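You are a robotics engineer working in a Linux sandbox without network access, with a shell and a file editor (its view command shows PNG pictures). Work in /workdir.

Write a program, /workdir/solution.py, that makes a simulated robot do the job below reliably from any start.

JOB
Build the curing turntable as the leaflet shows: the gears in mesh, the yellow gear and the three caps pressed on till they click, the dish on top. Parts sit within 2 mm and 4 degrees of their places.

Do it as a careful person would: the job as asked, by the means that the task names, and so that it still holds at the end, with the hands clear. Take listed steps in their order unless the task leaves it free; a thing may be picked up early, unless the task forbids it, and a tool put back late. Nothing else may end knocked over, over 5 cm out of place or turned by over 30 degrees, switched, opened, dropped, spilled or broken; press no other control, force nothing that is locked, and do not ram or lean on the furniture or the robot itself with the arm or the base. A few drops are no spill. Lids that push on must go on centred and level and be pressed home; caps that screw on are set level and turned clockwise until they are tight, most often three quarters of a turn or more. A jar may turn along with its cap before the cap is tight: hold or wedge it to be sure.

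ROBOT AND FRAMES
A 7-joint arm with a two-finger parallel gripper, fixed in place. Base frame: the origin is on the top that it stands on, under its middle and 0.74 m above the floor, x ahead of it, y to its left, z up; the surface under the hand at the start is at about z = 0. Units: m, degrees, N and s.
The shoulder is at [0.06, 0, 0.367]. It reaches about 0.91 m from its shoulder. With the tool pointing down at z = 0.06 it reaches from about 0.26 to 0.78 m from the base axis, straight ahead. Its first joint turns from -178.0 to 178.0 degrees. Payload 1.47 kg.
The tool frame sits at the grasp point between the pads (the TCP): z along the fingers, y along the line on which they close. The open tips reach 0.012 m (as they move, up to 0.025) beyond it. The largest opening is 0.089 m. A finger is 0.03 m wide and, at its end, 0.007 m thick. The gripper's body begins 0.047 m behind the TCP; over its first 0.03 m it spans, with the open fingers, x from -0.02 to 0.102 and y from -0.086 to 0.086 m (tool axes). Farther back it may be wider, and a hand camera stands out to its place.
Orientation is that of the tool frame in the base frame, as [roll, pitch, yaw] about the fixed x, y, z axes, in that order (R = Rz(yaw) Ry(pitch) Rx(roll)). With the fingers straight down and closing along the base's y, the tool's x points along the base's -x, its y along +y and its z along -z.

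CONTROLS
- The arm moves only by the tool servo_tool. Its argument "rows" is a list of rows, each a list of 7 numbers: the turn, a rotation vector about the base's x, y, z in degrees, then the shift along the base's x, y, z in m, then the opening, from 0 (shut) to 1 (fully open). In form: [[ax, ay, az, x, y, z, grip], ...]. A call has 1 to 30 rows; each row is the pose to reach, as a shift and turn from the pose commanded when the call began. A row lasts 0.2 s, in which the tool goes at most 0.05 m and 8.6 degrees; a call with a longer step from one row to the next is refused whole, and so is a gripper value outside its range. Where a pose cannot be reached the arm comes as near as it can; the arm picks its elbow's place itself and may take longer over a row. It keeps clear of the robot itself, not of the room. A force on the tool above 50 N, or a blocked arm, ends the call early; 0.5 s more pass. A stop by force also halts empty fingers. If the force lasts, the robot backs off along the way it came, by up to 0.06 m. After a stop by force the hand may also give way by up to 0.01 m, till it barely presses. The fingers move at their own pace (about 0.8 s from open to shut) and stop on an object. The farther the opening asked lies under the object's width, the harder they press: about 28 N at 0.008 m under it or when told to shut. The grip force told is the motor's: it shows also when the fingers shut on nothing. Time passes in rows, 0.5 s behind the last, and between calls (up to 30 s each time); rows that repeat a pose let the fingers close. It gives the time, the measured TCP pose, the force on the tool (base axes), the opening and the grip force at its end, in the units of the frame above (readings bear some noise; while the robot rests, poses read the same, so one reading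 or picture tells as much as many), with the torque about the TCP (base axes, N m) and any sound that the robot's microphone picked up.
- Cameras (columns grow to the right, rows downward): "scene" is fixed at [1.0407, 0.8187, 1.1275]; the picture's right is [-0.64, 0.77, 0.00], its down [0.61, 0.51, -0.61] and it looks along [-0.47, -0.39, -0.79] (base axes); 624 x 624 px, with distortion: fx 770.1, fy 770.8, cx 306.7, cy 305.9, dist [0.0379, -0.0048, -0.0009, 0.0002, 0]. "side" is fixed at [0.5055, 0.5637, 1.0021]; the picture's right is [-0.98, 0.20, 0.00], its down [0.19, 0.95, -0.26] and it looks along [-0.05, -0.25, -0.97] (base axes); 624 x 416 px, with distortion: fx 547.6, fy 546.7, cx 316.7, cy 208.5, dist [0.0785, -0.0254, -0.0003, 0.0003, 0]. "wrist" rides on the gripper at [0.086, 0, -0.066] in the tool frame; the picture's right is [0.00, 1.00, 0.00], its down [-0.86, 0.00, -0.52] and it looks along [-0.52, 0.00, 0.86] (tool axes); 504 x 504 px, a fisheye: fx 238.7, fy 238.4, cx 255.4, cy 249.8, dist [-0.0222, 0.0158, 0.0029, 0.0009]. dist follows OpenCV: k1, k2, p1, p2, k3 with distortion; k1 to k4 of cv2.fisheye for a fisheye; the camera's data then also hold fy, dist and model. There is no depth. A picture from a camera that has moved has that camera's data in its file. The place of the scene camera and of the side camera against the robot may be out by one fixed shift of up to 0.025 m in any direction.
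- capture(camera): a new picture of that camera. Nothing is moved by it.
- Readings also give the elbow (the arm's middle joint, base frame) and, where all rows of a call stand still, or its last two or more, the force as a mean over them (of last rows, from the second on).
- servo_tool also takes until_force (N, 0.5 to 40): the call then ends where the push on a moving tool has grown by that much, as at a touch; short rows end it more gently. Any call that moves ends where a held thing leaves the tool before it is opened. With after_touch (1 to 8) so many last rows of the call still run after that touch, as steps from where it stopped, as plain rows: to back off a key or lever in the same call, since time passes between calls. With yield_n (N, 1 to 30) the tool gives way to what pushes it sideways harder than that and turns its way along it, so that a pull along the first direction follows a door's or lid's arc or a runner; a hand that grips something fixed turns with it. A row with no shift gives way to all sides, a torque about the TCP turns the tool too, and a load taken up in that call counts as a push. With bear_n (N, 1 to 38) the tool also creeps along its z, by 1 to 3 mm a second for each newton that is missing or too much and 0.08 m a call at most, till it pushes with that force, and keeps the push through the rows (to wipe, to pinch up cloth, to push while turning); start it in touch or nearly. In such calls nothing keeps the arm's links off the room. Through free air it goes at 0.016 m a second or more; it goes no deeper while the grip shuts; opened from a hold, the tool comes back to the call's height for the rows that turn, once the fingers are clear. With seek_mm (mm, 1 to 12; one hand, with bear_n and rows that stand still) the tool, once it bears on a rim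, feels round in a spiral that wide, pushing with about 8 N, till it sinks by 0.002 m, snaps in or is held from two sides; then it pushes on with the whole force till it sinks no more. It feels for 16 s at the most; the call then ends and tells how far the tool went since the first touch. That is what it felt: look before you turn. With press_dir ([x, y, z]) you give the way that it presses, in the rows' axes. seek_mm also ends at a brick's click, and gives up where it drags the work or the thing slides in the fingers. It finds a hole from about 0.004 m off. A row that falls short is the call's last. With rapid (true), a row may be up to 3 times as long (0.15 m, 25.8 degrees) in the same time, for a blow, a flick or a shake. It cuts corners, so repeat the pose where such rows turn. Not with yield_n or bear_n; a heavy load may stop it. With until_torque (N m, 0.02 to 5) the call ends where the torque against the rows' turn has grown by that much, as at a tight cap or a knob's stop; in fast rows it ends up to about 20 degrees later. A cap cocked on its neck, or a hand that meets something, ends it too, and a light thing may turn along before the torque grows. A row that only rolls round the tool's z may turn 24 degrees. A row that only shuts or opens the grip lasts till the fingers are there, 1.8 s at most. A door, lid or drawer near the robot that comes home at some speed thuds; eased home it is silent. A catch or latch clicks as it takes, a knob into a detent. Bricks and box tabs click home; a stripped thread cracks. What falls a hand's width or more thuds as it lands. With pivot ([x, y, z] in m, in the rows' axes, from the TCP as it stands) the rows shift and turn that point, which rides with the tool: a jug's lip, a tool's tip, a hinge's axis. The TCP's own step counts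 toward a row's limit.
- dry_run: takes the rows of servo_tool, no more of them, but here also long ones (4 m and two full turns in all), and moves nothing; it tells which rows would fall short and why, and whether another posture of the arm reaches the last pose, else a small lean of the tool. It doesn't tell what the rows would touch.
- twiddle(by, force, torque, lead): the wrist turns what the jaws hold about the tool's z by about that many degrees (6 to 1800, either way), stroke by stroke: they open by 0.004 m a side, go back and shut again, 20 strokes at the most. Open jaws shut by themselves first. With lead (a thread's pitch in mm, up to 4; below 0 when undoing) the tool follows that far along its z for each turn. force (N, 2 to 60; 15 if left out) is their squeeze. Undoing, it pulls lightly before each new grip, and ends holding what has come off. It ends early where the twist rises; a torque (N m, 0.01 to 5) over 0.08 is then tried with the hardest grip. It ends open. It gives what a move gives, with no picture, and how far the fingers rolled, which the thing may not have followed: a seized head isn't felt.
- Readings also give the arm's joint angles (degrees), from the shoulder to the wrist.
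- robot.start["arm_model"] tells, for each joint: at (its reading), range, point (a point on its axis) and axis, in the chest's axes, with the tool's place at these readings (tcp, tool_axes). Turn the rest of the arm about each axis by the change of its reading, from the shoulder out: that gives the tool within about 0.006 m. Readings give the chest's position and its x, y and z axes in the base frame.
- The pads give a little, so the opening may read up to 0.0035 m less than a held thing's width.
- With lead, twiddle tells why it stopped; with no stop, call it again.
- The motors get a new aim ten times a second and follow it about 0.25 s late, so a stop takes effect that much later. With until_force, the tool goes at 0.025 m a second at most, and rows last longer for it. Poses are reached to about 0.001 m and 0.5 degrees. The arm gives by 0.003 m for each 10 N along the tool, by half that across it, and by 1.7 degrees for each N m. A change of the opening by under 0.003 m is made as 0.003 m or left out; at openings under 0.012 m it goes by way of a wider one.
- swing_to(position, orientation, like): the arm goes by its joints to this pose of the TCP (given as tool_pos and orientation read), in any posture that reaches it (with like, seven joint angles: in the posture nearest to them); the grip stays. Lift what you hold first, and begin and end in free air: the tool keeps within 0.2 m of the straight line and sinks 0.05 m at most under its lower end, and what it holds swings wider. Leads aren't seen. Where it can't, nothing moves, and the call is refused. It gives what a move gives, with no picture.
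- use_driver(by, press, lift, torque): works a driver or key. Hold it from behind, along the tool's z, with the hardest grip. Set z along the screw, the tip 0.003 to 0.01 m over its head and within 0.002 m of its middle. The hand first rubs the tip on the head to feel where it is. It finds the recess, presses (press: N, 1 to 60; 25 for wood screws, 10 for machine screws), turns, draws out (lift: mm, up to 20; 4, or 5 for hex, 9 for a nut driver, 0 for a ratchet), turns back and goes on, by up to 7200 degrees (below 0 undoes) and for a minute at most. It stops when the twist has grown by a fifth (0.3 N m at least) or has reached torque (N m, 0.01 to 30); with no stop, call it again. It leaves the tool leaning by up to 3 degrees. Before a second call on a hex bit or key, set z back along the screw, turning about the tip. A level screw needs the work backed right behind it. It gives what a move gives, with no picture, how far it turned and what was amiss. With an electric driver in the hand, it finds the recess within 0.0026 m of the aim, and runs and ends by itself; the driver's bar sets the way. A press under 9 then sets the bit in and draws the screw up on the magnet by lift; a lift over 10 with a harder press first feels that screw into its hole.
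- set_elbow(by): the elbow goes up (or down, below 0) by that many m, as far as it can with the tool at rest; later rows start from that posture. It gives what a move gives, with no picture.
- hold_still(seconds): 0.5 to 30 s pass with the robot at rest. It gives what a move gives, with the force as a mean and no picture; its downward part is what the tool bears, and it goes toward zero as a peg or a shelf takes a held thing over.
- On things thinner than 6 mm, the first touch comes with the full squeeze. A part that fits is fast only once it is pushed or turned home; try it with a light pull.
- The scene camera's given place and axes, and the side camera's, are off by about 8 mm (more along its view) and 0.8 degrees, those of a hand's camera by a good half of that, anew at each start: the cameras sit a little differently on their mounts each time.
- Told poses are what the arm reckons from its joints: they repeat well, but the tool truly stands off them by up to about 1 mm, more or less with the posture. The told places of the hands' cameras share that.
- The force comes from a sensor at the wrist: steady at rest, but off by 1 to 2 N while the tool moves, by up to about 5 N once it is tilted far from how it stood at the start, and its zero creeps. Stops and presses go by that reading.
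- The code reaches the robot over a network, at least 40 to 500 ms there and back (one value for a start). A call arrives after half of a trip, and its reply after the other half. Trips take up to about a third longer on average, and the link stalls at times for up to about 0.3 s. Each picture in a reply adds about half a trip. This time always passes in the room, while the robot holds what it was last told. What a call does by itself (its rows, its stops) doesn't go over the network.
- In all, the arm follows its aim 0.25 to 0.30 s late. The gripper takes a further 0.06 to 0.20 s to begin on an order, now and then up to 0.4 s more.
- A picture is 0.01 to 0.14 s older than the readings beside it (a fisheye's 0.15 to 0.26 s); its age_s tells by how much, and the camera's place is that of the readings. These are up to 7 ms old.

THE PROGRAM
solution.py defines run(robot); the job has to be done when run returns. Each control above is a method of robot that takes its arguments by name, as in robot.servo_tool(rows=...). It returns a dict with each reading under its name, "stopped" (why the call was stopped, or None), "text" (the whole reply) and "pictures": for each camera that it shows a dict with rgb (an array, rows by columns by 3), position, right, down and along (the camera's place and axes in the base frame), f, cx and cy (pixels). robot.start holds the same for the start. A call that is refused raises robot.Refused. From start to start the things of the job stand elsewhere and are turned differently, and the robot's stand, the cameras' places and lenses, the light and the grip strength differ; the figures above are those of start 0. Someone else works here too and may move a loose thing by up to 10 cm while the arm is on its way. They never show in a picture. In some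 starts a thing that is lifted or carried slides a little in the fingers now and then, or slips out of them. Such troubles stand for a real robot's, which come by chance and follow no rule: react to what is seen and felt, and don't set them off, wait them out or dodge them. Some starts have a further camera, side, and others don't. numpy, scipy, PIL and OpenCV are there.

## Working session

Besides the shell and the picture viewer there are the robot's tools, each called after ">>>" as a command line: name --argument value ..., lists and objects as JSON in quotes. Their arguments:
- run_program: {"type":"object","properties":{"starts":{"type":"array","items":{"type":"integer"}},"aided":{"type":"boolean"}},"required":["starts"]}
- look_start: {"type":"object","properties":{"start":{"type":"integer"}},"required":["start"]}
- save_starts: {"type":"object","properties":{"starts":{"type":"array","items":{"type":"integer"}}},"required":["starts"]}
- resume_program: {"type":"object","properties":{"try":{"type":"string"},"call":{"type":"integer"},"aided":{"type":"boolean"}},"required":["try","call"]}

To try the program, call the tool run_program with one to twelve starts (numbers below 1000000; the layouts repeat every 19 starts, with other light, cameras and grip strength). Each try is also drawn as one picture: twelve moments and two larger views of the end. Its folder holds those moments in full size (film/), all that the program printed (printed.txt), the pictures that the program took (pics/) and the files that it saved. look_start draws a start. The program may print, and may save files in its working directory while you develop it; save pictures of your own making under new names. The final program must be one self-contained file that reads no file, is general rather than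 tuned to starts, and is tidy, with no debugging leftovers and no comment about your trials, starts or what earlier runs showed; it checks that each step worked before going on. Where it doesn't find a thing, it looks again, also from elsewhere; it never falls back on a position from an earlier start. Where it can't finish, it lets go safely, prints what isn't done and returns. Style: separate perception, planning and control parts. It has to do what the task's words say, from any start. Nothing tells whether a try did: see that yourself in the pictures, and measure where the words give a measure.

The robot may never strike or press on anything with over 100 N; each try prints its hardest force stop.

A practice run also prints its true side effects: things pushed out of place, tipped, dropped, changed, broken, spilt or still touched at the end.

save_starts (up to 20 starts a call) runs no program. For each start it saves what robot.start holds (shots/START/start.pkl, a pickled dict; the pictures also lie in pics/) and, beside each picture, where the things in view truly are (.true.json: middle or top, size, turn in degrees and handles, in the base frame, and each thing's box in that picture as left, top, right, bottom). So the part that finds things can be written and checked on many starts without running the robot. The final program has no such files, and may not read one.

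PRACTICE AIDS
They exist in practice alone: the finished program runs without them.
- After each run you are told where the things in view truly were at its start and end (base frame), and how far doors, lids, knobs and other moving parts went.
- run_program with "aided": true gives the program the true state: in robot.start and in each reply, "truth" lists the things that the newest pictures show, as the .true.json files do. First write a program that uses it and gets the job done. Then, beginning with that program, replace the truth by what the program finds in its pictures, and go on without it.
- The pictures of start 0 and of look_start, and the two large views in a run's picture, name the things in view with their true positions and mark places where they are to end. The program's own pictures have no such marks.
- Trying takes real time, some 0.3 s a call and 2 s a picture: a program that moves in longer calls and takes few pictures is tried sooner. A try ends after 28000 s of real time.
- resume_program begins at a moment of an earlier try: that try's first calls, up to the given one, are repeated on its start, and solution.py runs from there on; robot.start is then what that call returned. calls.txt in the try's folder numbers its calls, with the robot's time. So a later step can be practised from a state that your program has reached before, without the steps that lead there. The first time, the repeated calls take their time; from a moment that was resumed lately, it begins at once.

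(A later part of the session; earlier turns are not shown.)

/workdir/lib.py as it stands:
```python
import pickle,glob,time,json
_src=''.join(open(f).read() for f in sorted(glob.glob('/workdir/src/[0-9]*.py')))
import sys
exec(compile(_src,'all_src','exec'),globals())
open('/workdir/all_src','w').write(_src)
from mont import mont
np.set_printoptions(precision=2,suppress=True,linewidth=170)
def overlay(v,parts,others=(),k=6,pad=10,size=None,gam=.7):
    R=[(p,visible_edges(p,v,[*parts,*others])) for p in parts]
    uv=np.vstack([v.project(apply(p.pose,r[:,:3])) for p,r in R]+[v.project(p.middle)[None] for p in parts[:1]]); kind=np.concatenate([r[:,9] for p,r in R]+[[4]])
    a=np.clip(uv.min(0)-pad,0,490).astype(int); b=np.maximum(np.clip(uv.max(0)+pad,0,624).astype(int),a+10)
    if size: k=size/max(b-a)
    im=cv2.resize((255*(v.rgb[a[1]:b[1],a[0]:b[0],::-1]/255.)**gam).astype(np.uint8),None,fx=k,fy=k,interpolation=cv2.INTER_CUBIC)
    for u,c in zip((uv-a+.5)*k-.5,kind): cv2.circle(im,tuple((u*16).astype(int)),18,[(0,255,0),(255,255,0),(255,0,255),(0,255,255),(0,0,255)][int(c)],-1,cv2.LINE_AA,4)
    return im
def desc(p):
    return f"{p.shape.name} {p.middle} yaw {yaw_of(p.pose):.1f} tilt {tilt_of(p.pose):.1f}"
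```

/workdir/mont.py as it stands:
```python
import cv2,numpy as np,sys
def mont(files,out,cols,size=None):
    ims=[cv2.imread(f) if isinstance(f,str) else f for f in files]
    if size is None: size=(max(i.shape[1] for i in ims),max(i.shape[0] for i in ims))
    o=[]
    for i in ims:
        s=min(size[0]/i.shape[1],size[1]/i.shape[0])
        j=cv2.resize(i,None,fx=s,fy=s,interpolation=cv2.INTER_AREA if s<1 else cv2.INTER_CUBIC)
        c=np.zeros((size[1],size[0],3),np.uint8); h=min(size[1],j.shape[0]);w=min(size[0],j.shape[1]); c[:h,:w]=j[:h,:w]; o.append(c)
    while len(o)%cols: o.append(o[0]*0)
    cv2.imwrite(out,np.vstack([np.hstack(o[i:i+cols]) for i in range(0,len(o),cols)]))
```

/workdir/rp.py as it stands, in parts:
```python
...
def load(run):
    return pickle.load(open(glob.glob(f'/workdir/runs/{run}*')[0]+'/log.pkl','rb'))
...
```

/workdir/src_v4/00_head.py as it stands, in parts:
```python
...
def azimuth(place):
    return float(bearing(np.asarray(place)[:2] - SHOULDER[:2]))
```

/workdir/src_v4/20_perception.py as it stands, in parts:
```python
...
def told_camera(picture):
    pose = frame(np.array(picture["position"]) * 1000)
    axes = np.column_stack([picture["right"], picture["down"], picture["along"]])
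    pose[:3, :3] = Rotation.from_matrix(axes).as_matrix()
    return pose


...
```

```bash
cd /workdir && cat src/30_planning.py src/32_handling.py
```

```text
# =============================================================================
# Planning: poses of the arm
# =============================================================================

TRAVEL_HEIGHT = 145.0
LOOKOUT_HEIGHT = 370.0
FLANGE = 246.7
STAND = np.array([(-150, -150, 0), (150, 240, 105)])


def posture(pose):
    """Rough elbow-up joint angles for a tool pose, and the reach left over."""
    upper, fore = 297.7, 351.2
    axis = pose[:3, 2]
    flange = pose[:3, 3] - FLANGE * axis
    turn = azimuth(flange)
    inward = -unit(along(turn) - axis * (axis @ along(turn)))
    wrist = flange + 76.0 * inward - SHOULDER
    out, up = wrist @ along(turn), wrist[2]
    span = min(np.hypot(out, up), upper + fore - 1)
    first = np.arctan2(out, up) - np.arccos(np.clip((upper ** 2 + span ** 2 - fore ** 2) / (2 * upper * span), -1, 1))
    second = np.arctan2(out - upper * np.sin(first), up - upper * np.cos(first))
    shoulder = np.degrees(first) - 10.2
    elbow = np.degrees(second) % 360 + 12.75 - shoulder
    lean = np.degrees(np.arctan2(axis @ along(turn), -axis[2]))
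    roll = np.degrees(np.arctan2(np.cross(-inward, pose[:3, 0]) @ axis, -inward @ pose[:3, 0]))
    return [turn, shoulder, 0, elbow, 0, 180 - shoulder - elbow - lean, roll], upper + fore - np.hypot(out, up)


def swivel(pose):
    """How far the elbow has to lean out sideways to keep the tool in the arm's plane."""
    normal = unit(np.cross(apply(pose, -FLANGE * UP) - SHOULDER, pose[:3, 2]))
    return float(np.degrees(np.arcsin(abs(normal[2]))))


def within_reach(place, near, far):
    """The nearest place whose level distance from the shoulder is in this range."""
    radius = np.clip(level_gap(place, SHOULDER), near, far)
    return SHOULDER * [1, 1, 0] + radius * along(azimuth(place)) + place[2] * UP


def heading_of(tool):
    """The heading of the upright tool pose that is nearest to this one."""
    return yaw_of(inv(pointing(-tool[:3, 2])) @ tool)


def roll_of(tool):
    """The heading, counted from the arm's direction."""
    return wrap(heading_of(tool) - azimuth(tool[:3, 3]))


def upright(tool, height):
    """A pose with the fingers straight down, above the given one or as near as the arm comes."""
    return tool_pose(within_reach(np.r_[tool[:2, 3], height], 215, 660), heading_of(tool))


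def viewpoint(place, height, turn=0.0, back=0.0, lean=0.0, near=230, far=630):
    """A tool pose from which the wrist camera looks at a place; turn counts from the arm's direction."""
    heading = azimuth(place) + turn
    return tool_pose(within_reach(np.r_[place[:2], height] - back * along(heading), near, far), heading, lean)


def close_viewpoints(place, height, turns):
    lean = float(np.clip((level_gap(place, SHOULDER) - 660) / 8, 0, 15))
    return [viewpoint(place, height, turn / (1 + lean / 10), 25, lean, far=660) for turn in turns]


def end_viewpoint(cap, height):
    """From here the camera looks at one end of a cap that lies on its side."""
    turn = wrap(bearing(cap.pose[:3, 2]) - azimuth(cap.middle), 180)
    return viewpoint(cap.middle, height, turn, -60, far=660)


def base_viewpoints(place):
    return [viewpoint(place, TRAVEL_HEIGHT, turn, back)
            for turn, back in ((-110, 25), (-50, -30), (0, 25), (50, -30), (110, 25))]


def board_viewpoints(board, aside=0.0):
    places = apply(board.pose, [(x, aside, 0) for x in (-255, -85, 85, 255)])
    return [viewpoint(place, 280, back=20, lean=np.interp(level_gap(place, SHOULDER), (450, 650), (0, 12)),
                      near=335, far=590) for place in places]


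def clearance(tool, opening, points):
    """The least distance between the hand and the points; negative where they meet."""
    local, boxes = apply(inv(tool), points), hand_boxes(opening)[:, :, None]
    return float(np.maximum(boxes[:, 0] - local, local - boxes[:, 1]).max(-1).min(initial=100))


@cache
def hand_corners(opening):
    return np.array([corner for box in hand_boxes(opening) for corner in product(*box.T)])


def over_stand(points):
    return np.all((points[..., :2] > STAND[0, :2]) & (points[..., :2] < STAND[1, :2]), axis=-1)


class Surroundings:
    """Rates poses of the hand by how well the arm reaches them and how much room they leave."""

    def __init__(self, bench, ignored=None, most_swivel=10):
        self.bench, self.most_swivel = bench, most_swivel
        self.points = np.vstack([part.points for part in bench.besides(ignored)])
        self.places = np.array([part.middle[:2] for part in bench.parts])
        corners = apply(bench.board.pose, BOARD.corners)
        self.rim = np.vstack([np.linspace(a, b, 280) for a, b in zip(corners, np.roll(corners, 1, 0))])

    def overhang(self, corners):
        """How far the hand sticks out into unknown space: away from the board and the parts, and low."""
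        known = np.minimum(self.bench.off_board(corners),
                           np.linalg.norm(corners[..., None, :2] - self.places, axis=-1).min(-1))
        return np.maximum(known - 30 - 0.6 * np.maximum(corners[..., 2] - 130, 0), 0).max(-1)

    def cost(self, tool, opening, above=-np.inf):
        """Infinite where the hand can't go.  Things lower than `above` are known to be clear of it."""
        corners = apply(tool, hand_corners(opening))
        if (corners[:, 2] - np.where(over_stand(corners), STAND[1, 2], self.bench.ground(corners))).min() < 1:
            return np.inf
        if swivel(tool) > self.most_swivel or level_gap(apply(tool, -FLANGE * UP), SHOULDER) < 205:
            return np.inf
        joints, spare = posture(tool)
        if spare < 10 or joints[5] < -86 or abs(joints[6]) > 140:
            return np.inf
        overhang = self.overhang(corners)
        if overhang > 50 and tilt_of(FLIP @ tool) > 35 and joints[5] < 0:
            return np.inf
        near = self.points[(np.linalg.norm(self.points - tool[:3, 3], axis=1) < 230) & (self.points[:, 2] > above)]
        room = clearance(tool, opening, near)
        if room < 1.5 or clearance(tool, opening, self.rim) < 1:
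            return np.inf
        return (6 / room + 0.02 * overhang + 0.2 * abs(joints[6] / 140) + 0.6 * (joints[6] / 140) ** 6
                + 0.02 * max(35 - spare, 0) + 0.02 * max(-55 - joints[5], 0) + 0.05 * swivel(tool))


def cheapest(options, rate):
    """The best of (own cost, option) pairs, where rate(option) adds a further, dearer-to-find cost: cost, option."""
    best, least = None, np.inf
    for own, option in sorted(options, key=lambda pair: pair[0]):
        if own >= least:
            break
        total = own + rate(option)
        if total < least:
            best, least = option, total
    return least, best


# =============================================================================
# Planning: taking, carrying and placing parts
# =============================================================================

APPROACH = 25.0
FUTILE = 12.0


@cache
def holds(shape):
    """The ways to hold a shape, with their costs."""
    if shape in (RING, DISH):
        inside = np.sqrt(shape.inner ** 2 - 15.0 ** 2)
        width = shape.radius - inside
        girths = [(side * (inside + width / 2), shape.pinch + 4, width, 4.0, 0.0) for side in (1, -1)]
        leans, shifts, depths = range(-50, 51, 10), (0,), (0.0, -3.0, -6.0)
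    elif shape is CAP:
        girths = [(0.0, 5.5, 14.0, 3.0, 0.0)]
        leans, shifts, depths = range(-180, 180, 5), (0, -4, 4, -8, 8, -11, 11), (0.0, 1.5, -1.0)
    else:
        girths = [(0.0, 14.5, 16.0, 3.5, 0.0), (0.0, 5.0, 34.0, 4.0, 3.0)]
        leans, shifts, depths = range(-180, 180, 10), (0, -4, 4, -8, 8, -11, 11), (0.0, 1.5, -1.0)
    found = []
    for (aside, height, width, depth, extra), lean, shift, deeper in product(girths, leans, shifts, depths):
        pose = frame((shift, aside, tip_reach(width) - depth - deeper), (0, lean, 0)) @ FLIP @ frame(-height * UP)
        ready = not (lean or extra or deeper) and abs(shift) <= 8
        if shape is CAP or clearance(inv(pose), width + 3, skin(shape)) > 0.3:
            cost = extra + 0.1 * abs(shift) + 0.3 * abs(deeper)
            found += [(cost + 0.3 * (12 - play), Hold(shape, pose, width, width + play, ready)) for play in (12, 5)]
    return found


def releases(hold):
    """Tool poses, with their costs, at which the part can be let go over level ground at the origin; the cheapest first.

    It should tip into a more upright stance: it is dear to only move it as it lay.
    """
    limit = max(angle for angle in hold.shape.tipping if angle < hold.lay - 15 or angle == hold.shape.tipping[0])
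    points, corners = apply(hold.pose, skin(hold.shape)), hand_corners(hold.opening)
    found = []
    for lean in np.arange(-64, 65, 4) + wrap(hold.lean, 4):
        tilt = abs(wrap(lean - hold.lean))
        tool = frame(turn=(0, lean, 0)) @ FLIP
        lowest = (points @ tool[2, :3]).min()
        drop = max(0.0, lowest + 1.5 - (corners @ tool[2, :3]).min())
        if drop < 16:
            middle = apply(tool @ hold.pose, hold.shape.height / 2 * UP)
            tool[:3, 3] = -middle[0], -middle[1], 0.3 + drop - lowest
            outcome = 1.5 * (tilt / limit) ** 2 if tilt < limit else FUTILE
            found.append(((lean / 40) ** 2 + (lean / 48) ** 4 + outcome + drop / (15 if hold.lay > 115 else 4), tool))
    return sorted(found, key=lambda pair: pair[0])


def grasps(part, ground, ready):
    """Tool poses and holds, with their costs, that take the part from above and keep off the ground."""
    tilt, downhill = tilt_of(part.pose), bearing(part.pose[2, :3])
    spun = cache(lambda turn: part.pose @ spin(turn))
    for cost, hold in holds(part.shape):
        lean = abs(hold.lean)
        if hold.ready != ready or abs(lean - tilt) > 62 or (part.shape in (RING, DISH) and lean > tilt + 5):
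            continue
        if isinstance(part.shape, Gear) and ready:
            turns = np.arange(15, 360, 30)          # the hub has a flat between each two teeth
        elif lean < 1 or not 8 < tilt < 172:
            turns = np.arange(0, 360, 15)
        else:
            turns = downhill + np.array([0, -10, 10, 180, 170, 190])
        tools = np.array([spun(turn) for turn in turns]) @ inv(hold.pose)
        lowest = (tools[:, 2, :3] @ hand_corners(hold.opening).T).min(1) + tools[:, 2, 3]
        tools = tools[(lowest > ground + 1) & (tools[:, 2, 2] < -0.5) & (ready | (np.abs(tools[:, 2, 1]) < 0.3))]
        hold = replace(hold, lay=tilt)
        if len(tools) and not ready:
            cost += min((own for own, _ in releases(hold)), default=np.inf)
        yield from ((cost + 4 * (1 + tool[2, 2]), (tool, hold)) for tool in tools)


def plan_grasp(bench, part):
    """The best way to take a loose part, in a ready hold if there is room for one: (tool pose, hold), or None."""
    sequels = {}

    def rate(option):
        tool, hold = option
        cost = surroundings.cost(tool, hold.opening)
        if np.isfinite(cost):
            cost = max(cost, surroundings.cost(tool @ frame(-APPROACH * UP), hold.opening))
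        if np.isinf(cost) or hold.ready:
            return cost
        kind = hold.width, round(hold.lean)
        if kind not in sequels:
            sequels[kind] = rate_set_downs(bench, hold, tool, part)[0] - releases(hold)[0][0]
        return cost + sequels[kind]

    for ready, most_swivel in ((True, 10), (False, 10), (False, 30)):
        surroundings = Surroundings(bench, part, most_swivel)
        best = cheapest(grasps(part, bench.ground(part.points).min(), ready), rate)[1]
        if best:
            return best[0], replace(best[1], pose=inv(best[0]) @ part.pose)
    return None


def board_spots(bench, inset, spacing):
    across = [np.linspace(inset - half, half - inset, int(2 * (half - inset) / spacing) + 1) for half in BOARD.half]
    return apply(bench.board.pose, [(x, y, BOARD_TOP) for x, y in product(*across)])


def rate_set_downs(bench, hold, start, ignored=None):
    """The best tool pose at which to leave the held part on the board, as near upright as can be: cost, pose.

    If it can't be turned, it goes to a fresh spot at least.
    """
    surroundings = Surroundings(bench, ignored)
    spots = []
    for spot in board_spots(bench, max(hold.shape.radius + 8, 45), 20):
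        free = np.linalg.norm(surroundings.points[:, :2] - spot[:2], axis=1).min() - hold.shape.radius
        if free > 8 and all(level_gap(spot, part.middle) > part.shape.radius for part in bench.besides(ignored)):
            way, awkward = level_gap(spot, start[:3, 3]), level_gap(spot, within_reach(spot, 400, 480))
            spots.append((40 / min(free, 70) + way / 300 + awkward / 80, bench.visits(spot, 40), spot))
    roll = roll_of(start)
    options = [(own + cost + visits * (cost >= FUTILE) + abs(turn - roll) / 300, (spot, turn, tool))
               for (own, visits, spot), (cost, tool), turn in product(spots, releases(hold), range(-140, 141, 20))
               if abs(turn * tool[0, 2]) < 14]

    def placed(spot, turn, tool):
        return frame(spot, (azimuth(spot) + turn) * UP) @ tool

    cost, best = cheapest(options, lambda option: surroundings.cost(placed(*option), hold.opening))
    return cost, best and placed(*best)


def plan_set_down(bench, hold, start):
    return rate_set_downs(bench, hold, start)[1]


def mesh_yaw(bench, slot):
    """The turn at which the slot's part meshes with those built in; None where any turn will do."""
    def direction(axle):
        return bearing(BASE.axles[axle]) + yaw_of(bench.base.pose)

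    if slot.shape is IDLER:
        return 2 * direction(slot.axle) - yaw_of(bench.built[STEPS[0]].pose) + 180 / IDLER.teeth
    if slot.shape is RING:
        turns = [RING.teeth * direction(other.axle) + 180 + IDLER.teeth * (yaw_of(part.pose) - direction(other.axle))
                 for other, part in bench.built.items() if other.shape is IDLER]
        return float(bearing(along(np.array(turns)).sum(0))) / RING.teeth
    return None


def plan_fitting(bench, hold, slot, start):
    """The tool pose at which the held part sits in its slot, or None."""
    place, yaw = slot.pose(bench.base)[:3, 3], mesh_yaw(bench, slot)
    if yaw is None:
        yaws = np.arange(0, 360, 10) + yaw_of(start @ hold.pose)
    else:
        yaws = np.arange(0, 360, 360 / slot.shape.teeth) + yaw
    tools = [frame(place, yaw * UP) @ inv(hold.pose) for yaw in yaws]
    surroundings = Surroundings(bench)
    tips = tools[0][2, 3] - tip_reach(hold.width)
    turn_cost = 1 / 40 if level_gap(start[:3, 3], tools[0][:3, 3]) < 2 * np.hypot(*hold.pose[:2, 3]) + 10 else 1 / 400
    return cheapest([(turn_cost * abs(roll_of(tool) - roll_of(start)), tool) for tool in tools],
                    lambda tool: surroundings.cost(tool, hold.opening, tips))[1]


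def plan_pressing(bench, slot):
    """The tool pose at which the shut finger tips lie on the slot's seated part."""
    top = apply(slot.pose(bench.base), slot.shape.height * UP)
    surroundings = Surroundings(bench)
    tools = [tool_pose(top + tip_reach(0) * UP, heading) for heading in range(0, 360, 15)]
    return cheapest([(0, tool) for tool in tools], lambda tool: surroundings.cost(tool, 0, top[2] + 4))[1]


class Relief:
    """A map of how high the things on the bench stand, each made wider by a margin."""
    CELL, REACH, MARGIN = 4.0, 1100.0, 12.0

    def __init__(self, bench):
        steps = np.arange(-self.REACH, self.REACH, self.CELL)
        grid = np.stack([*np.meshgrid(steps, steps, indexing="ij"), np.zeros((len(steps),) * 2)], -1)
        heights = np.where(over_stand(grid), STAND[1, 2], bench.ground(grid))
        for part in bench.parts:
            np.maximum.at(heights, self.cells(part.points), part.points[:, 2])
        size = 2 * round(self.MARGIN / self.CELL) + 1
        self.heights = cv2.dilate(heights, cv2.getStructuringElement(cv2.MORPH_ELLIPSE, (size, size)))

    def cells(self, points):
        return tuple(np.moveaxis(np.round((points[..., :2] + self.REACH) / self.CELL).astype(int), -1, 0))

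    def depth(self, points):
        """How far the deepest of the points lies under the map."""
        return (self.heights[self.cells(points)] - points[..., 2]).max(-1)


def level_route(start, via, goal, turning):
    """Poses from start to goal by way of a place, upright in between.

    turning lists the rolls that the hand has at that place: 0 for the start's, 1 for the goal's.
    """
    first, last = upright(start, start[2, 3]), upright(goal, goal[2, 3])
    rolls = [roll_of(first), roll_of(last)]
    keys = np.array([[*first[:3, 3], rolls[0]], *([*via[:2], first[2, 3], rolls[index]] for index in turning),
                     [*last[:3, 3], rolls[1]]])
    poses = [start, *line(start, first, 12, 5.5)]
    for a, b in zip(keys, keys[1:]):
        for key in np.linspace(a, b, int(max(level_gap(a, b) / 12, abs(b[3] - a[3]) / 5)) + 2)[1:]:
            poses.append(tool_pose(within_reach(key[:3], 215, 660), azimuth(key[:3]) + key[3]))
    return np.array(poses + line(last, goal, 12, 5.5))


def plan_carry(bench, hold, start, goal):
    """Tool poses that take the held part to above the goal.

    It goes low over the board and round the other parts, so that it stays within reach should it slip.
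    """
    relief, surroundings = Relief(bench), Surroundings(bench)
    held = apply(hold.pose, skin(hold.shape))
    body = np.vstack([hand_points(hold.width, 16), held[::len(held) // 250]])
    middle = apply(hold.pose, hold.shape.height / 2 * UP)
    margin = 10 + hold.shape.radius / 4

    def carried(poses, points):
        return np.einsum("nij,mj->nmi", poses[:, :3, :3], points) + poses[:, None, :3, 3]

    def flown(poses):
        poses[:, 2, 3] += relief.depth(carried(poses, body)) + margin
        overhang = surroundings.overhang(carried(poses, hand_corners(hold.width)[:16]))
        unknown = overhang > max(overhang[0], overhang[-1]) + 15
        heights = np.where(unknown, np.maximum(poses[:, 2, 3], TRAVEL_HEIGHT), poses[:, 2, 3])
        poses[:, 2, 3] = ndimage.maximum_filter1d(heights, 3)
        return poses

    def risk(poses):
        places = carried(poses, middle[None])[:, 0]
        above = sum(np.linalg.norm(places[:, :2] - part.middle[:2], axis=1) < part.shape.radius + hold.shape.radius + 10
                    for part in bench.loose)
        return np.sum(0.3 + places[:, 2] / 60 + above + np.maximum(bench.off_board(places) + 40, 0) / 40)

    vias = [(start[:3, 3] + goal[:3, 3]) / 2, *board_spots(bench, 45, 55)]
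    detours = [level_gap(via, start[:3, 3]) + level_gap(via, goal[:3, 3]) for via in vias]
    routes = [flown(level_route(start, via, goal, turning)) for via, detour in zip(vias, detours)
              if detour < detours[0] + 160 for turning in ((0,), (1,), (0, 1))]
    path = [start]
    for pose in min(routes, key=risk):
        if np.abs(pose - path[-1]).max() > 1e-3:
            path += line(path[-1], pose, 16, 5.9)
    return path[1:]
```

```bash
cd /workdir && cat src/40_control.py src/dev.py inj.py t8.py t31.py
```

```text
# =============================================================================
# Control: the arm
# =============================================================================

STIFFNESS = 2.4


class Arm:
    """Moves the hand and keeps track of the pose that it was last told to take."""

    ROWS = 30

    def __init__(self, robot):
        self.robot = robot
        self.reply = robot.start
        self.bias, self.biases = np.zeros(3), []
        self.clicks = 0
        self.free_height = TRAVEL_HEIGHT
        self.opening = self.width
        self.learn_bias(self.reply["pictures"].get("wrist"))
        self.aim = self.pose

    @property
    def told(self):
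        pose = frame(np.array(self.reply["tool_pos"]) * 1000)
        pose[:3, :3] = Rotation.from_euler("xyz", self.reply["orientation"], degrees=True).as_matrix()
        return pose

    @property
    def pose(self):
        return frame(self.bias) @ self.told

    @property
    def width(self):
        return self.reply["width"] * 1000

    @property
    def force(self):
        return np.array(self.reply.get("mean force", self.reply["contact_force"]))

    def learn_bias(self, picture):
        """The camera's told place is steadier than the tool's: align the two."""
        if picture is not None:
            tool = told_camera(picture) @ inv(NOMINAL_MOUNT)
            self.biases.append(tool[:3, 3] - self.told[:3, 3])
            self.bias = np.median(self.biases, axis=0)

    def picture(self):
        picture = self.robot.capture(camera="wrist")["pictures"]["wrist"]
        self.learn_bias(picture)
        return picture

    def note(self, reply):
        self.reply = reply
        self.clicks += any(word in str(reply.get("heard", "")) for word in ("snap", "click"))

    def follow(self, poses, opening=None, **options):
        """One row for each pose.  Tells whether the last of them was reached."""
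        if opening is not None:
            self.opening = opening
        grip = float(np.clip(self.opening / FULL_OPENING, 0, 1))
        for first in range(0, len(poses), self.ROWS):
            batch = poses[first:first + self.ROWS]
            rows = [[*map(float, turn_between(self.aim, pose)),
                     *map(float, (pose[:3, 3] - self.aim[:3, 3]) / 1000), grip] for pose in batch]
            self.note(self.robot.servo_tool(rows=rows, **options))
            if "on the row's line" in str(self.reply["stopped"]):
                path = line(self.aim, batch[-1], 0.05, 0.1)
                self.aim = min(path, key=lambda pose: np.linalg.norm(pose[:3, 3] - self.pose[:3, 3]))
                return False
            if self.reply["stopped"] or "out of reach" in self.reply["text"]:
                self.aim = self.pose
                if "left the tool" in str(self.reply["stopped"]):
                    raise Failure("it slipped out of the fingers")
                return False
            self.aim = batch[-1]
        return True

    def move(self, goal, opening=None, step=30.0, rest=1, **options):
        return self.follow(line(self.aim, goal, step) + [goal] * rest, opening, **options)

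    def run(self, poses, opening=None):
        """A path through free air."""
        if not self.follow(poses, opening):
            raise Failure("the arm was stopped on its way")

    def go(self, goal, opening=None, step=30.0, rest=1):
        self.run(line(self.aim, goal, step) + [goal] * rest, opening)

    def grip(self, opening):
        self.follow([self.aim] * 3, opening)

    def swing(self, goal):
        """Go by the joints to the goal, ending with the elbow up."""
        told = frame(-self.bias) @ goal
        try:
            self.note(self.robot.swing_to(
                position=[float(v) for v in told[:3, 3] / 1000],
                orientation=[float(v) for v in Rotation.from_matrix(told[:3, :3]).as_euler("xyz", degrees=True)],
                like=[float(v) for v in posture(goal)[0]]))
        except self.robot.Refused:
            self.go(goal, rest=0)
            return
        self.aim = self.pose if self.reply["stopped"] else goal
        if self.reply["stopped"]:
            raise Failure("the arm was stopped on its way")

    def rise(self, height):
        """Go up to at least this height and set the hand upright."""
        height = max(height, self.aim[2, 3])
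        if self.aim[2, 2] > -0.95:
            over = frame(upright(self.aim, height)[:3, 3] - self.aim[:3, 3]) @ self.aim
            self.run(line(self.aim, lifted(self.aim, 30)) + line(lifted(self.aim, 30), over)
                     + line(over, upright(over, height)))
        elif height > self.aim[2, 3] + 1:
            self.go(lifted(self.aim, height - self.aim[2, 3]), rest=0)

    def travel(self, goal, opening=None):
        """Up to the free height, over to the goal and down to it."""
        height = max(self.free_height, goal[2, 3])
        self.rise(height)
        over = lifted(goal, height - goal[2, 3])
        if goal[2, 2] > -0.95:
            self.swing(upright(goal, height))
            self.go(over, rest=0)
        else:
            self.swing(over)
        self.go(goal, opening)

    def lower(self, goal, push):
        """Go down to a little under the goal until the push is felt or a click is heard, then take the push off.

        The hand gives way sideways, as the base would slide otherwise.  Tells how far above the goal it stopped.
        """
        self.move(self.aim)
        zero, clicks, floor = self.force, self.clicks, goal[2, 3] - 3
        touching = False
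        for _ in range(30):
            load, height = self.force - zero, self.pose[2, 3]
            if load[2] >= push or self.clicks > clicks or height < floor + 0.7:
                break
            give = np.clip(0.13 * load[:2], -0.8, 0.8) * (np.hypot(*load[:2]) > 1)
            if load[2] < 1 and height > goal[2, 3] + 3 and not touching:
                touching = not self.move(frame((*give, floor - self.aim[2, 3])) @ self.aim, step=1.3, rest=0, until_force=4)
                self.move(self.aim)
                continue
            touching = False
            if not self.move(frame((*give, -np.clip((push - load[2]) / STIFFNESS, 0.8, 2.5))) @ self.aim, rest=2):
                break
        load, height = self.force - zero, self.pose[2, 3]
        for _ in range(3):
            if np.linalg.norm(load) < 2:
                break
            self.move(frame((*(0.13 * load[:2] * (load[2] < 2)), max(load[2] - 0.5, 0) / STIFFNESS)) @ self.aim, rest=2)
            load = self.force - zero
        return height - goal[2, 3]


# ---- development only ----
import pickle as _pickle, time as _time, traceback as _tb
np.set_printoptions(precision=2, suppress=True, linewidth=200)
_STD = ('clock','tool_pos','orientation','contact_force','wrist_torque','width','gripper_force','joint angles','elbow','chest position','chest axes',"joints allow a turn about the tool's z of",'mean force','stops so far','hardest press of base, trunk or arm so far','truth')
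_OUT = open('trace.txt', 'w'); LOG = []; _DEPTH = [0]; _B = []
def T(*a): print('  ' * _DEPTH[0] + ' '.join(str(x) for x in a), file=_OUT, flush=True)
def D(x):
    if isinstance(x, Part):
        s = f"{x.shape.name}{np.round(x.middle,1)} y{yaw_of(x.pose):.1f} t{tilt_of(x.pose):.1f}"
        return s + (f" local{np.round(x.local[:3,3],2)}" if x.carrier else '')
    if isinstance(x, Hold): return f"hold{np.round(x.pose[:3,3],2)} ax{np.round(x.pose[:3,2],3)} {'' if x.ready else 'NOT READY'}"
    if isinstance(x, Slot): return f"{x.shape.name}@{x.axle}"
    if isinstance(x, View): return f"v{x.index}"
    if isinstance(x, np.ndarray) and x.shape == (4, 4): return f"{np.round(x[:3,3],1)} h{heading_of(x):.0f} l{180-tilt_of(x):.0f}"
    if isinstance(x, (list, tuple)): return '(' + ', '.join(D(y) for y in x) + ')'
    if isinstance(x, dict): return '{' + ', '.join(D(k) + ':' + D(v) for k, v in x.items()) + '}'
    if isinstance(x, float): return f"{x:.2f}"
    if isinstance(x, np.ndarray): return str(np.round(x, 1))
    return getattr(x, 'name', None) or ('' if isinstance(x, (Bench, Builder, Arm)) else str(x))
def _wrap(owner, name, enter=True, quiet=False):
    f = owner[name] if isinstance(owner, dict) else getattr(owner, name)
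    def g(*a, **k):
        if enter: T('>', name, *[D(x) for x in a])
        _DEPTH[0] += 1; old = _Q[0]; _Q[0] = old or quiet
        try: r = f(*a, **k)
        except BaseException as e: T('!', name, repr(e)); raise
        finally: _DEPTH[0] -= 1; _Q[0] = old
        if r is not None and not _Q[0]: T('<', name, *([] if name != 'fit' else [D(a[0]), D(list(a[1])[0])]), *([D(a[1]), D(a[0].base)] if name in ('track_base', 'ring_unmoved') else []), D(r))
        return r
    if isinstance(owner, dict): owner[name] = g
    else: setattr(owner, name, g)
_Q = [False]
for _n in dir(Builder):
    if not _n.startswith('_') and _n not in ('look', 'build', 'check_grip') and callable(getattr(Builder, _n)): _wrap(Builder, _n)
for _n in ('calibrate', 'refind_base', 'candidates', 'spot_base', 'find_board'): _wrap(Bench, _n, False, True)
_wrap(Bench, 'track_base', False); _wrap(Bench, 'examine', False); _wrap(Bench, 'seated', False); _wrap(Bench, 'ring_unmoved', False); _wrap(Bench, 'orient', False); _wrap(globals(), 'find_in_hand', False); _wrap(Arm, 'lower', False)
for _n in ('fit', 'plan_grasp', 'plan_set_down', 'plan_fitting', 'plan_pressing'): _wrap(globals(), _n, False)
_wrap(globals(), 'best_fit', False, True)
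_note, _pic, _vinit, _binit = Arm.note, Arm.picture, View.__init__, Builder.__init__
_N = [0]; _LAT = [0]
def _note2(arm, r):
    _note(arm, r); _N[0] += 1
    extra = [x[:110] for x in r['text'].split('\n') if x.split(':')[0] not in _STD and not x.startswith((' ', '{', '['))]
    e = np.array(r['elbow']) * 1000 - SHOULDER; lat = float(e @ along(azimuth(arm.pose[:3, 3]) + 90))
    if abs(lat) > 45: extra.append(f'ELBOW {lat:.0f} {r["joint angles"]}')
    _LAT[0] = max(_LAT[0], abs(lat))
    if any('leant' in x for x in extra): print(extra)
    if extra or arm.pose[2, 3] < 140:
        T(f"#{_N[0]} {r['clock']}", np.round(arm.pose[:3, 3], 1), 'F', np.round(arm.force, 1), 'T', r['wrist_torque'], f"w{arm.width:.1f}", *extra)
def _pic2(arm):
    p = _pic(arm); _N[0] += 1
    b = _B[-1]
    LOG.append(dict(pic=p, width=arm.width, call=_N[0], mount=b.mount.pose.copy(), hold=b.hold and (b.hold.shape.name, b.hold.pose.copy()),
                    parts=[(q.shape.name, q.pose.copy()) for q in b.bench.parts if q], built=[STEPS.index(k) for k in b.bench.built], board=b.bench.board and b.bench.board.pose.copy(), truth=arm.reply.get('truth')))
    return p
def _vinit2(v, *a, **k): _vinit(v, *a, **k); v.index = len(LOG) - 1
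def _binit2(b, r):
    _B.append(b); _binit(b, r); sw = r.swing_to
    def sw2(**k):
        try: return sw(**k)
        except r.Refused as e: T('REFUSED', e, k); print('swing refused', np.round(k['like'])); raise
    try: r.swing_to = sw2
    except Exception: pass
Arm.note, Arm.picture, View.__init__, Builder.__init__ = _note2, _pic2, _vinit2, _binit2
_run = run
def run(robot):
    t0 = _time.process_time()
    try: _run(robot)
    except Exception: _tb.print_exc(limit=-2)
    finally:
        _pickle.dump(LOG, open('log.pkl', 'wb')); print('pictures', len(LOG), 'calls', _N[0], 'cpu', round(_time.process_time() - t0), 'elbow', round(_LAT[0]))


# ---- injected drops (development only) ----
_carry = Builder.carry
_DROPPED = Counter(); _RNG = []
PLAN_P = 0.5
def _carry2(b, goal):
    if not _RNG: _RNG.append(np.random.default_rng(int(abs(b.scene_camera[:3, 3].sum()) * 1000) % 100000))
    rng, name = _RNG[0], b.hold.shape.name
    first = level_gap(goal[:3, 3], b.arm.aim[:3, 3]) > 30 and b.hold.ready
    if first and _DROPPED[name] < 1 and rng.random() < (0.4 if name in ('cap', 'idler') else 0.65):
        _DROPPED[name] += 1
        path = plan_carry(b.bench, b.hold, b.arm.aim, goal)
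        share = rng.choice([rng.uniform(0.1, 0.95), rng.uniform(0.6, 0.95), 1.0], p=[0.5, 0.35, 0.15])
        k = max(1, int(round(share * len(path))))
        b.arm.run(path[:k])
        at = (b.arm.aim @ b.hold.pose)[:3, 3]
        try: b.arm.follow([b.arm.aim] + path[k:k + 2], b.hold.width + 8)
        except Failure: pass
        b.arm.grip(0)
        print('INJECT', name, round(share, 2), np.round(apply(inv(b.bench.base.pose), at)))
        T('INJECT', name, share, at)
        raise Failure('it slipped out of the fingers')
    return _carry(b, goal)
Builder.carry = _carry2
from rp import *
def bench(L,i,nb=0):
    P,h=parts(L,i); B=Bench(); B.base=P[0]; B.board=Part(BOARD,L[i]['board'])
    ids=L[i].get('built',list(range(nb)))
    for k,p in zip(ids,P[1:]): B.built[STEPS[k]]=Part(p.shape,p.pose,B.base)
    B.loose=P[1+len(ids):]; return B,h
class tm:
    def __init__(s,n): s.n=n
    def __enter__(s): s.t=time.time()
    def __exit__(s,*a): print(f'   [{s.n} {time.time()-s.t:.1f}s]')
if __name__=='__main__':
  for r in sys.argv[1:]:
    L=load(r); B,_=bench(L,11); V=[view(L,i) for i in range(7,11)]
    with tm('find_loose'): print(B.find_loose(V))
    for p in B.loose: print(desc(p))
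    for p in list(B.loose):
        t0=time.time(); g=plan_grasp(B,p); t1=time.time()
        if not g: print(desc(p),'NONE'); continue
        tool,hold=g; B.loose.remove(p)
        slot=[s for s in STEPS if s.shape is p.shape][0]
        goal=frame(slot.pose(B.base)[:3,3],yaw_of(p.pose)*UP)@inv(hold.pose)
        if slot.shape in (DRIVE,CAP,DISH): goal=plan_fitting(B,hold,slot,tool)
        t2=time.time()
        if not hold.ready: goal=plan_set_down(B,hold,tool)
        t3=time.time()
        path=plan_carry(B,hold,tool,goal); t4=time.time()
        print(p.shape.name,tool[:3,3],round(roll_of(tool)),round(180-tilt_of(tool)),hold.ready,hold.pose[:3,3],'->',goal[:3,3],round(roll_of(goal)),len(path),'z',np.array([q[2,3] for q in path]).round()[::4],np.diff([t0,t1,t2,t3,t4]))
        B.loose.append(p)
from t8 import *
L=load(sys.argv[1])
for ids in ((0,1),(2,3,4),(5,6,7,8)):
    V=[View(L[i]['pic'],Mount(),L[i]['width']) for i in ids]; c=np.mean([v.tool[:3,3] for v in V],0)
    print([(round(s,2),desc(p)) for s,p in search(V,BOARD,c,550,[0.0])])
    print([(round(s,2),desc(p)) for s,p in search(V,BASE,np.array([350,262,0]),330,[8.0])])
for name,p in dict(board=(350,300,8),board2=(450,290,8),wood=(400,440,0),wood2=(680,300,0),base=(350,260,60)).items():
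    v=View(L[0]['pic'],Mount(),88); print(name,v.sample(v.project(np.array([[p]],float)))[0,0])
```

>>> save_starts --starts '[99,200,201,202,203,204,205,206,207,208,209,210,211,212,213,214,215,216,217,218]'

```text
shots/99: start.pkl, pics/000_scene.true.json, pics/000_wrist.true.json, pics/000_side.true.json
shots/200: start.pkl, pics/000_scene.true.json, pics/000_wrist.true.json, pics/000_side.true.json
shots/201: start.pkl, pics/000_scene.true.json, pics/000_wrist.true.json, pics/000_side.true.json
shots/202: start.pkl, pics/000_scene.true.json, pics/000_wrist.true.json, pics/000_side.true.json
shots/203: start.pkl, pics/000_scene.true.json, pics/000_wrist.true.json, pics/000_side.true.json
shots/204: start.pkl, pics/000_scene.true.json, pics/000_wrist.true.json, pics/000_side.true.json
shots/205: start.pkl, pics/000_scene.true.json, pics/000_wrist.true.json, pics/000_side.true.json
shots/206: start.pkl, pics/000_scene.true.json, pics/000_wrist.true.json, pics/000_side.true.json
shots/207: start.pkl, pics/000_scene.true.json, pics/000_wrist.true.json, pics/000_side.true.json
shots/208: start.pkl, pics/000_scene.true.json, pics/000_wrist.true.json, pics/000_side.true.json
shots/209: start.pkl, pics/000_scene.true.json, pics/000_wrist.true.json, pics/000_side.true.json
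shots/210: start.pkl, pics/000_scene.true.json, pics/000_wrist.true.json, pics/000_side.true.json
shots/211: start.pkl, pics/000_scene.true.json, pics/000_wrist.true.json, pics/000_side.true.json
shots/212: start.pkl, pics/000_scene.true.json, pics/000_wrist.true.json, pics/000_side.true.json
shots/213: start.pkl, pics/000_scene.true.json, pics/000_wrist.true.json, pics/000_side.true.json
shots/214: start.pkl, pics/000_scene.true.json, pics/000_wrist.true.json, pics/000_side.true.json
shots/215: start.pkl, pics/000_scene.true.json, pics/000_wrist.true.json, pics/000_side.true.json
shots/216: start.pkl, pics/000_scene.true.json, pics/000_wrist.true.json, pics/000_side.true.json
shots/217: start.pkl, pics/000_scene.true.json, pics/000_wrist.true.json, pics/000_side.true.json
shots/218: start.pkl, pics/000_scene.true.json, pics/000_wrist.true.json, pics/000_side.true.json
```

```bash
cd /workdir && ls shots | tr '\n' ' '; ls runs | tail -8; ls shots/0 shots/0/pics; cat rp.py
```

```text
0 1 10 11 12 13 14 15 16 17 18 2 200 201 202 203 204 205 206 207 208 209 210 211 212 213 214 215 216 217 218 3 4 5 6 7 8 9 99 019_start2
020_start10
021_start102
021_start104
021_start107
021_start95
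021_start98
021_start99
shots/0:
pics
start.pkl

shots/0/pics:
000_scene.json
000_scene.png
000_scene.true.json
000_side.json
000_side.png
000_side.true.json
000_wrist.json
000_wrist.png
000_wrist.true.json
from lib import *
SH={s.name:s for s in (BASE,RING,DISH,CAP,DRIVE,IDLER)}
def load(run):
    return pickle.load(open(glob.glob(f'/workdir/runs/{run}*')[0]+'/log.pkl','rb'))
def view(L,i,last=True):
    m=Mount(); m.pose=L[-1 if last else i]['mount']; return View(L[i]['pic'],m,L[i]['width'])
def parts(L,i):
    P=[Part(SH[n],p) for n,p in L[i]['parts']]
    return P,(Part(SH[L[i]['hold'][0]],view(L,i).tool@L[i]['hold'][1]) if L[i]['hold'] else None)
def trueparts(L,i):
    return [(t['name'],np.array(t['centre'])*1000,t['yaw'],t['tilt']) for t in L[i]['truth'] or []]
if __name__=='__main__':
    L=load(sys.argv[1]); o=[]
    for a in sys.argv[2:]:
        i=int(a.rstrip('f')); v=view(L,i); P,h=parts(L,i)
        if a.endswith('f'): o.append(np.ascontiguousarray(v.rgb[...,::-1]).astype(np.uint8)); continue
        near=[h] if h else [min(P,key=lambda p:np.linalg.norm(p.middle[:2]-v.tool[:2,3]))]
        o.append(overlay(v,near,P,size=500,pad=25))
    mont(o,'m1.png',min(len(o),3),(504,504))
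```

```bash
cd /workdir && cat lib.py | head -40; cat > t32.py <<'E'
from lib import *
import json,os
for s in sorted(map(int,os.listdir('shots'))):
    S=pickle.load(open(f'shots/{s}/start.pkl','rb'))
    c=told_camera(S['pictures']['scene']); e,d=c[:3,3],c[:3,2]; ce=e-d*e[2]/d[2]
    T=json.load(open(f'shots/{s}/pics/000_scene.true.json'))
    T=T if isinstance(T,list) else T.get('things',T)
    g={t['name']:t for t in T}
    b=[t for t in T if 'base' in t['name'] or 'motor' in t['name']]
    bo=[t for t in T if 'board' in t['name'] or 'sheet' in t['name']]
    f=lambda t:(np.round(np.array(t.get('centre',t.get('middle')))*1000)[:2],round(t.get('yaw',0)))
    tp=np.array(S['tool_pos'])*1000
    print(s,s%19,'eye',e.round(),'hit',ce[:2].round(),'az',round(azimuth(ce)),'| tool',tp.round(),round(azimuth(tp)),S['orientation'],'| base',[f(t) for t in b],[round(azimuth(f(t)[0])) for t in b],'board',[f(t) for t in bo], 'side' in S['pictures'])
E
python t32.py
```

```text
import pickle,glob,time,json
_src=''.join(open(f).read() for f in sorted(glob.glob('/workdir/src/[0-9]*.py')))
import sys
exec(compile(_src,'all_src','exec'),globals())
open('/workdir/all_src','w').write(_src)
from mont import mont
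np.set_printoptions(precision=2,suppress=True,linewidth=170)
def overlay(v,parts,others=(),k=6,pad=10,size=None,gam=.7):
    R=[(p,visible_edges(p,v,[*parts,*others])) for p in parts]
    uv=np.vstack([v.project(apply(p.pose,r[:,:3])) for p,r in R]+[v.project(p.middle)[None] for p in parts[:1]]); kind=np.concatenate([r[:,9] for p,r in R]+[[4]])
    a=np.clip(uv.min(0)-pad,0,490).astype(int); b=np.maximum(np.clip(uv.max(0)+pad,0,624).astype(int),a+10)
    if size: k=size/max(b-a)
    im=cv2.resize((255*(v.rgb[a[1]:b[1],a[0]:b[0],::-1]/255.)**gam).astype(np.uint8),None,fx=k,fy=k,interpolation=cv2.INTER_CUBIC)
    for u,c in zip((uv-a+.5)*k-.5,kind): cv2.circle(im,tuple((u*16).astype(int)),18,[(0,255,0),(255,255,0),(255,0,255),(0,255,255),(0,0,255)][int(c)],-1,cv2.LINE_AA,4)
    return im
def desc(p):
    return f"{p.shape.name} {p.middle} yaw {yaw_of(p.pose):.1f} tilt {tilt_of(p.pose):.1f}"
0 0 eye [1041.  819. 1128.] hit [375. 269.] az 40 | tool [360. 293. 286.] 44 [179.9, 0.0, 180.0] | base [(array([419., 243.]), -179)] [34] board [(array([419., 263.]), -179)] True
1 1 eye [  534. -1136.   622.] hit [ 214. -239.] az -57 | tool [ 321. -192.  291.] -36 [179.9, 0.0, -180.0] | base [(array([ 240., -400.]), 88)] [-66] board [(array([ 260., -401.]), 88)] True
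2 2 eye [ 750. -773.  864.] hit [ 293. -300.] az -52 | tool [ 322. -307.  326.] -50 [-180.0, 0.0, 180.0] | base [(array([ 224., -435.]), -75)] [-69] board [(array([ 270., -410.]), 90)] True
3 3 eye [  879. -1209.   789.] hit [ 125. -254.] az -76 | tool [-117. -449.  287.] -112 [180.0, 0.0, -180.0] | base [(array([ 253., -409.]), 14)] [-65] board [] True
4 4 eye [-154.  883.  623.] hit [528. 168.] az 20 | tool [423. 325. 371.] 42 [-180.0, 0.0, -180.0] | base [(array([318., 235.]), 99)] [42] board [(array([350., 263.]), -180)] True
5 5 eye [ 563. -931.  693.] hit [ 274. -292.] az -54 | tool [  74. -385.  351.] -88 [-180.0, 0.1, 179.9] | base [(array([ 247., -330.]), 97)] [-60] board [(array([ 271., -308.]), 93)] True
6 6 eye [775. 734. 906.] hit [381. 281.] az 41 | tool [ 84. 372. 316.] 86 [180.0, 0.0, -179.9] | base [(array([413., 304.]), 6)] [41] board [] True
7 7 eye [ 1009. -1114.   934.] hit [ 226. -271.] az -59 | tool [ 404. -226.  358.] -33 [180.0, 0.0, -180.0] | base [(array([ 235., -429.]), 99)] [-68] board [(array([ 270., -410.]), 90)] True
8 8 eye [-308.  825.  490.] hit [578. 253.] az 26 | tool [322. 373. 269.] 55 [-180.0, 0.0, -179.9] | base [(array([367., 240.]), 179)] [38] board [(array([367., 260.]), 179)] True
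9 9 eye [1109. -183.  676.] hit [346.  74.] az 14 | tool [458. -62. 339.] -9 [180.0, 0.1, -180.0] | base [(array([339., -26.]), 102)] [-5] board [(array([375.,   7.]), 135)] True
10 10 eye [1030. -140.  780.] hit [364.  49.] az 9 | tool [487. 218. 280.] 27 [-180.0, 0.0, 180.0] | base [(array([374., -28.]), 148)] [-5] board [(array([375.,   7.]), 135)] True
11 11 eye [ 586. -923.  843.] hit [ 299. -396.] az -59 | tool [ 347. -307.  308.] -47 [-180.0, 0.0, 180.0] | base [(array([ 253., -417.]), 120)] [-65] board [(array([ 261., -399.]), 87)] True
12 12 eye [ 707. -720.  803.] hit [ 248. -205.] az -47 | tool [ 242. -465.  288.] -69 [180.0, 0.0, -180.0] | base [(array([ 250., -310.]), 90)] [-58] board [(array([ 270., -310.]), 90)] True
13 13 eye [ 475. -803.  854.] hit [ 312. -250.] az -45 | tool [ 436. -158.  336.] -23 [180.0, 0.0, 180.0] | base [(array([ 296., -322.]), 88)] [-54] board [(array([ 270., -310.]), 90)] True
14 14 eye [865. 140. 587.] hit [ 200. -593.] az -77 | tool [ 158. -415.  352.] -77 [180.0, 0.0, -180.0] | base [(array([ 228., -425.]), 16)] [-68] board [(array([ 270., -410.]), 90)] True
15 15 eye [  820. -1082.  1068.] hit [ 255. -338.] az -60 | tool [ 442. -138.  333.] -20 [-180.0, 0.0, -180.0] | base [(array([ 228., -367.]), 10)] [-65] board [] True
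16 16 eye [ 542. -995.  627.] hit [ 289. -229.] az -45 | tool [   4. -384.  308.] -98 [-180.0, 0.0, -180.0] | base [(array([ 287., -300.]), 179)] [-53] board [(array([ 269., -318.]), 91)] True
17 17 eye [  705. -1219.   875.] hit [ 235. -229.] az -53 | tool [468. -34. 342.] -5 [179.9, 0.0, 179.8] | base [(array([ 318., -307.]), 72)] [-50] board [] True
18 18 eye [973. -63. 886.] hit [311.  84.] az 19 | tool [449. 113. 300.] 16 [-180.0, 0.0, 180.0] | base [(array([352., -18.]), 135)] [-4] board [(array([366.,  -4.]), 135)] True
99 4 eye [-184.  996.  332.] hit [ 904. -384.] az -24 | tool [424. 324. 331.] 42 [179.9, 0.0, 180.0] | base [(array([318., 235.]), 99)] [42] board [(array([350., 262.]), -180)] True
200 10 eye [1012.  -94.  811.] hit [365.  53.] az 10 | tool [444. 296. 310.] 38 [180.0, 0.0, -180.0] | base [(array([374., -28.]), 148)] [-5] board [(array([375.,   7.]), 135)] True
201 11 eye [ 612. -914.  843.] hit [ 293. -389.] az -59 | tool [ 452. -101.  276.] -14 [-180.0, 0.0, -180.0] | base [(array([ 253., -417.]), 120)] [-65] board [(array([ 261., -399.]), 87)] True
202 12 eye [ 745. -645.  830.] hit [ 262. -220.] az -47 | tool [ 462. -230.  353.] -30 [179.9, -0.1, 180.0] | base [(array([ 250., -310.]), 90)] [-58] board [(array([ 270., -310.]), 90)] True
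203 13 eye [ 730. -979. 1099.] hit [ 288. -185.] az -39 | tool [461. -42. 273.] -6 [180.0, 0.0, 180.0] | base [(array([ 296., -322.]), 88)] [-54] board [(array([ 270., -310.]), 90)] True
204 14 eye [  470. -1073.   642.] hit [ 298. -278.] az -49 | tool [ 350. -336.  321.] -49 [180.0, 0.0, 180.0] | base [(array([ 228., -425.]), 16)] [-68] board [(array([ 270., -410.]), 90)] True
205 15 eye [ 628. -939.  798.] hit [ 267. -348.] az -59 | tool [ 327. -158.  298.] -31 [-180.0, 0.0, 180.0] | base [(array([ 228., -367.]), 10)] [-65] board [(array([ 273., -397.]), 85)] True
206 16 eye [ 644. -992.  668.] hit [ 257. -232.] az -50 | tool [ 404. -281.  349.] -39 [-180.0, 0.1, 179.9] | base [(array([ 287., -300.]), 179)] [-53] board [(array([ 269., -318.]), 91)] True
207 17 eye [ 524. -804.  851.] hit [ 256. -277.] az -55 | tool [ 307. -422.  340.] -60 [180.0, 0.0, -180.0] | base [(array([ 318., -307.]), 72)] [-50] board [(array([ 270., -310.]), 90)] True
208 18 eye [1055.   26.  830.] hit [295.  80.] az 19 | tool [503. -32. 358.] -4 [180.0, 0.0, 179.9] | base [(array([352., -18.]), 135)] [-4] board [(array([366.,  -4.]), 135)] True
209 0 eye [ 37. 619. 832.] hit [520. 280.] az 31 | tool [460.  48. 283.] 7 [180.0, 0.0, -180.0] | base [(array([419., 243.]), -179)] [34] board [(array([419., 263.]), -179)] True
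210 1 eye [ 811.  110. 1133.] hit [ 264. -542.] az -69 | tool [ 216. -307.  353.] -63 [-180.0, 0.0, 179.9] | base [(array([ 240., -400.]), 88)] [-66] board [(array([ 260., -401.]), 88)] True
211 2 eye [951. 220. 441.] hit [ 106. -664.] az -86 | tool [ 282. -253.  355.] -49 [180.0, -0.1, -180.0] | base [(array([ 224., -435.]), -75)] [-69] board [(array([ 270., -410.]), 90)] True
212 3 eye [  574. -1033.   719.] hit [ 189. -293.] az -66 | tool [ 426. -171.  318.] -25 [180.0, 0.0, 180.0] | base [(array([ 253., -409.]), 14)] [-65] board [(array([ 249., -412.]), 91)] True
213 4 eye [1029.  642. 1192.] hit [309. 269.] az 47 | tool [ 42. 496. 342.] 92 [-180.0, 0.0, -180.0] | base [(array([318., 235.]), 99)] [42] board [] True
214 5 eye [ 611. -756.  830.] hit [ 311. -340.] az -54 | tool [ 405. -239.  367.] -35 [-180.0, 0.0, -180.0] | base [(array([ 247., -330.]), 97)] [-60] board [(array([ 271., -308.]), 93)] True
215 6 eye [915. 621. 866.] hit [380. 291.] az 42 | tool [179. 323. 330.] 70 [180.0, 0.0, -180.0] | base [(array([413., 304.]), 6)] [41] board [(array([417., 269.]), 178)] True
216 7 eye [ 562. -986.  797.] hit [ 262. -296.] az -56 | tool [ 452. -136.  315.] -19 [-180.0, -0.1, -180.0] | base [(array([ 235., -429.]), 99)] [-68] board [] True
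217 8 eye [848. 517. 884.] hit [294. 295.] az 52 | tool [413. 210. 355.] 31 [-180.0, 0.0, 180.0] | base [(array([367., 240.]), 179)] [38] board [(array([367., 260.]), 179)] True
218 9 eye [1184.  -33. 1149.] hit [397.  89.] az 15 | tool [442. 300. 286.] 38 [179.9, 0.0, 180.0] | base [(array([339., -26.]), 102)] [-5] board [(array([375.,   7.]), 135)] True
```

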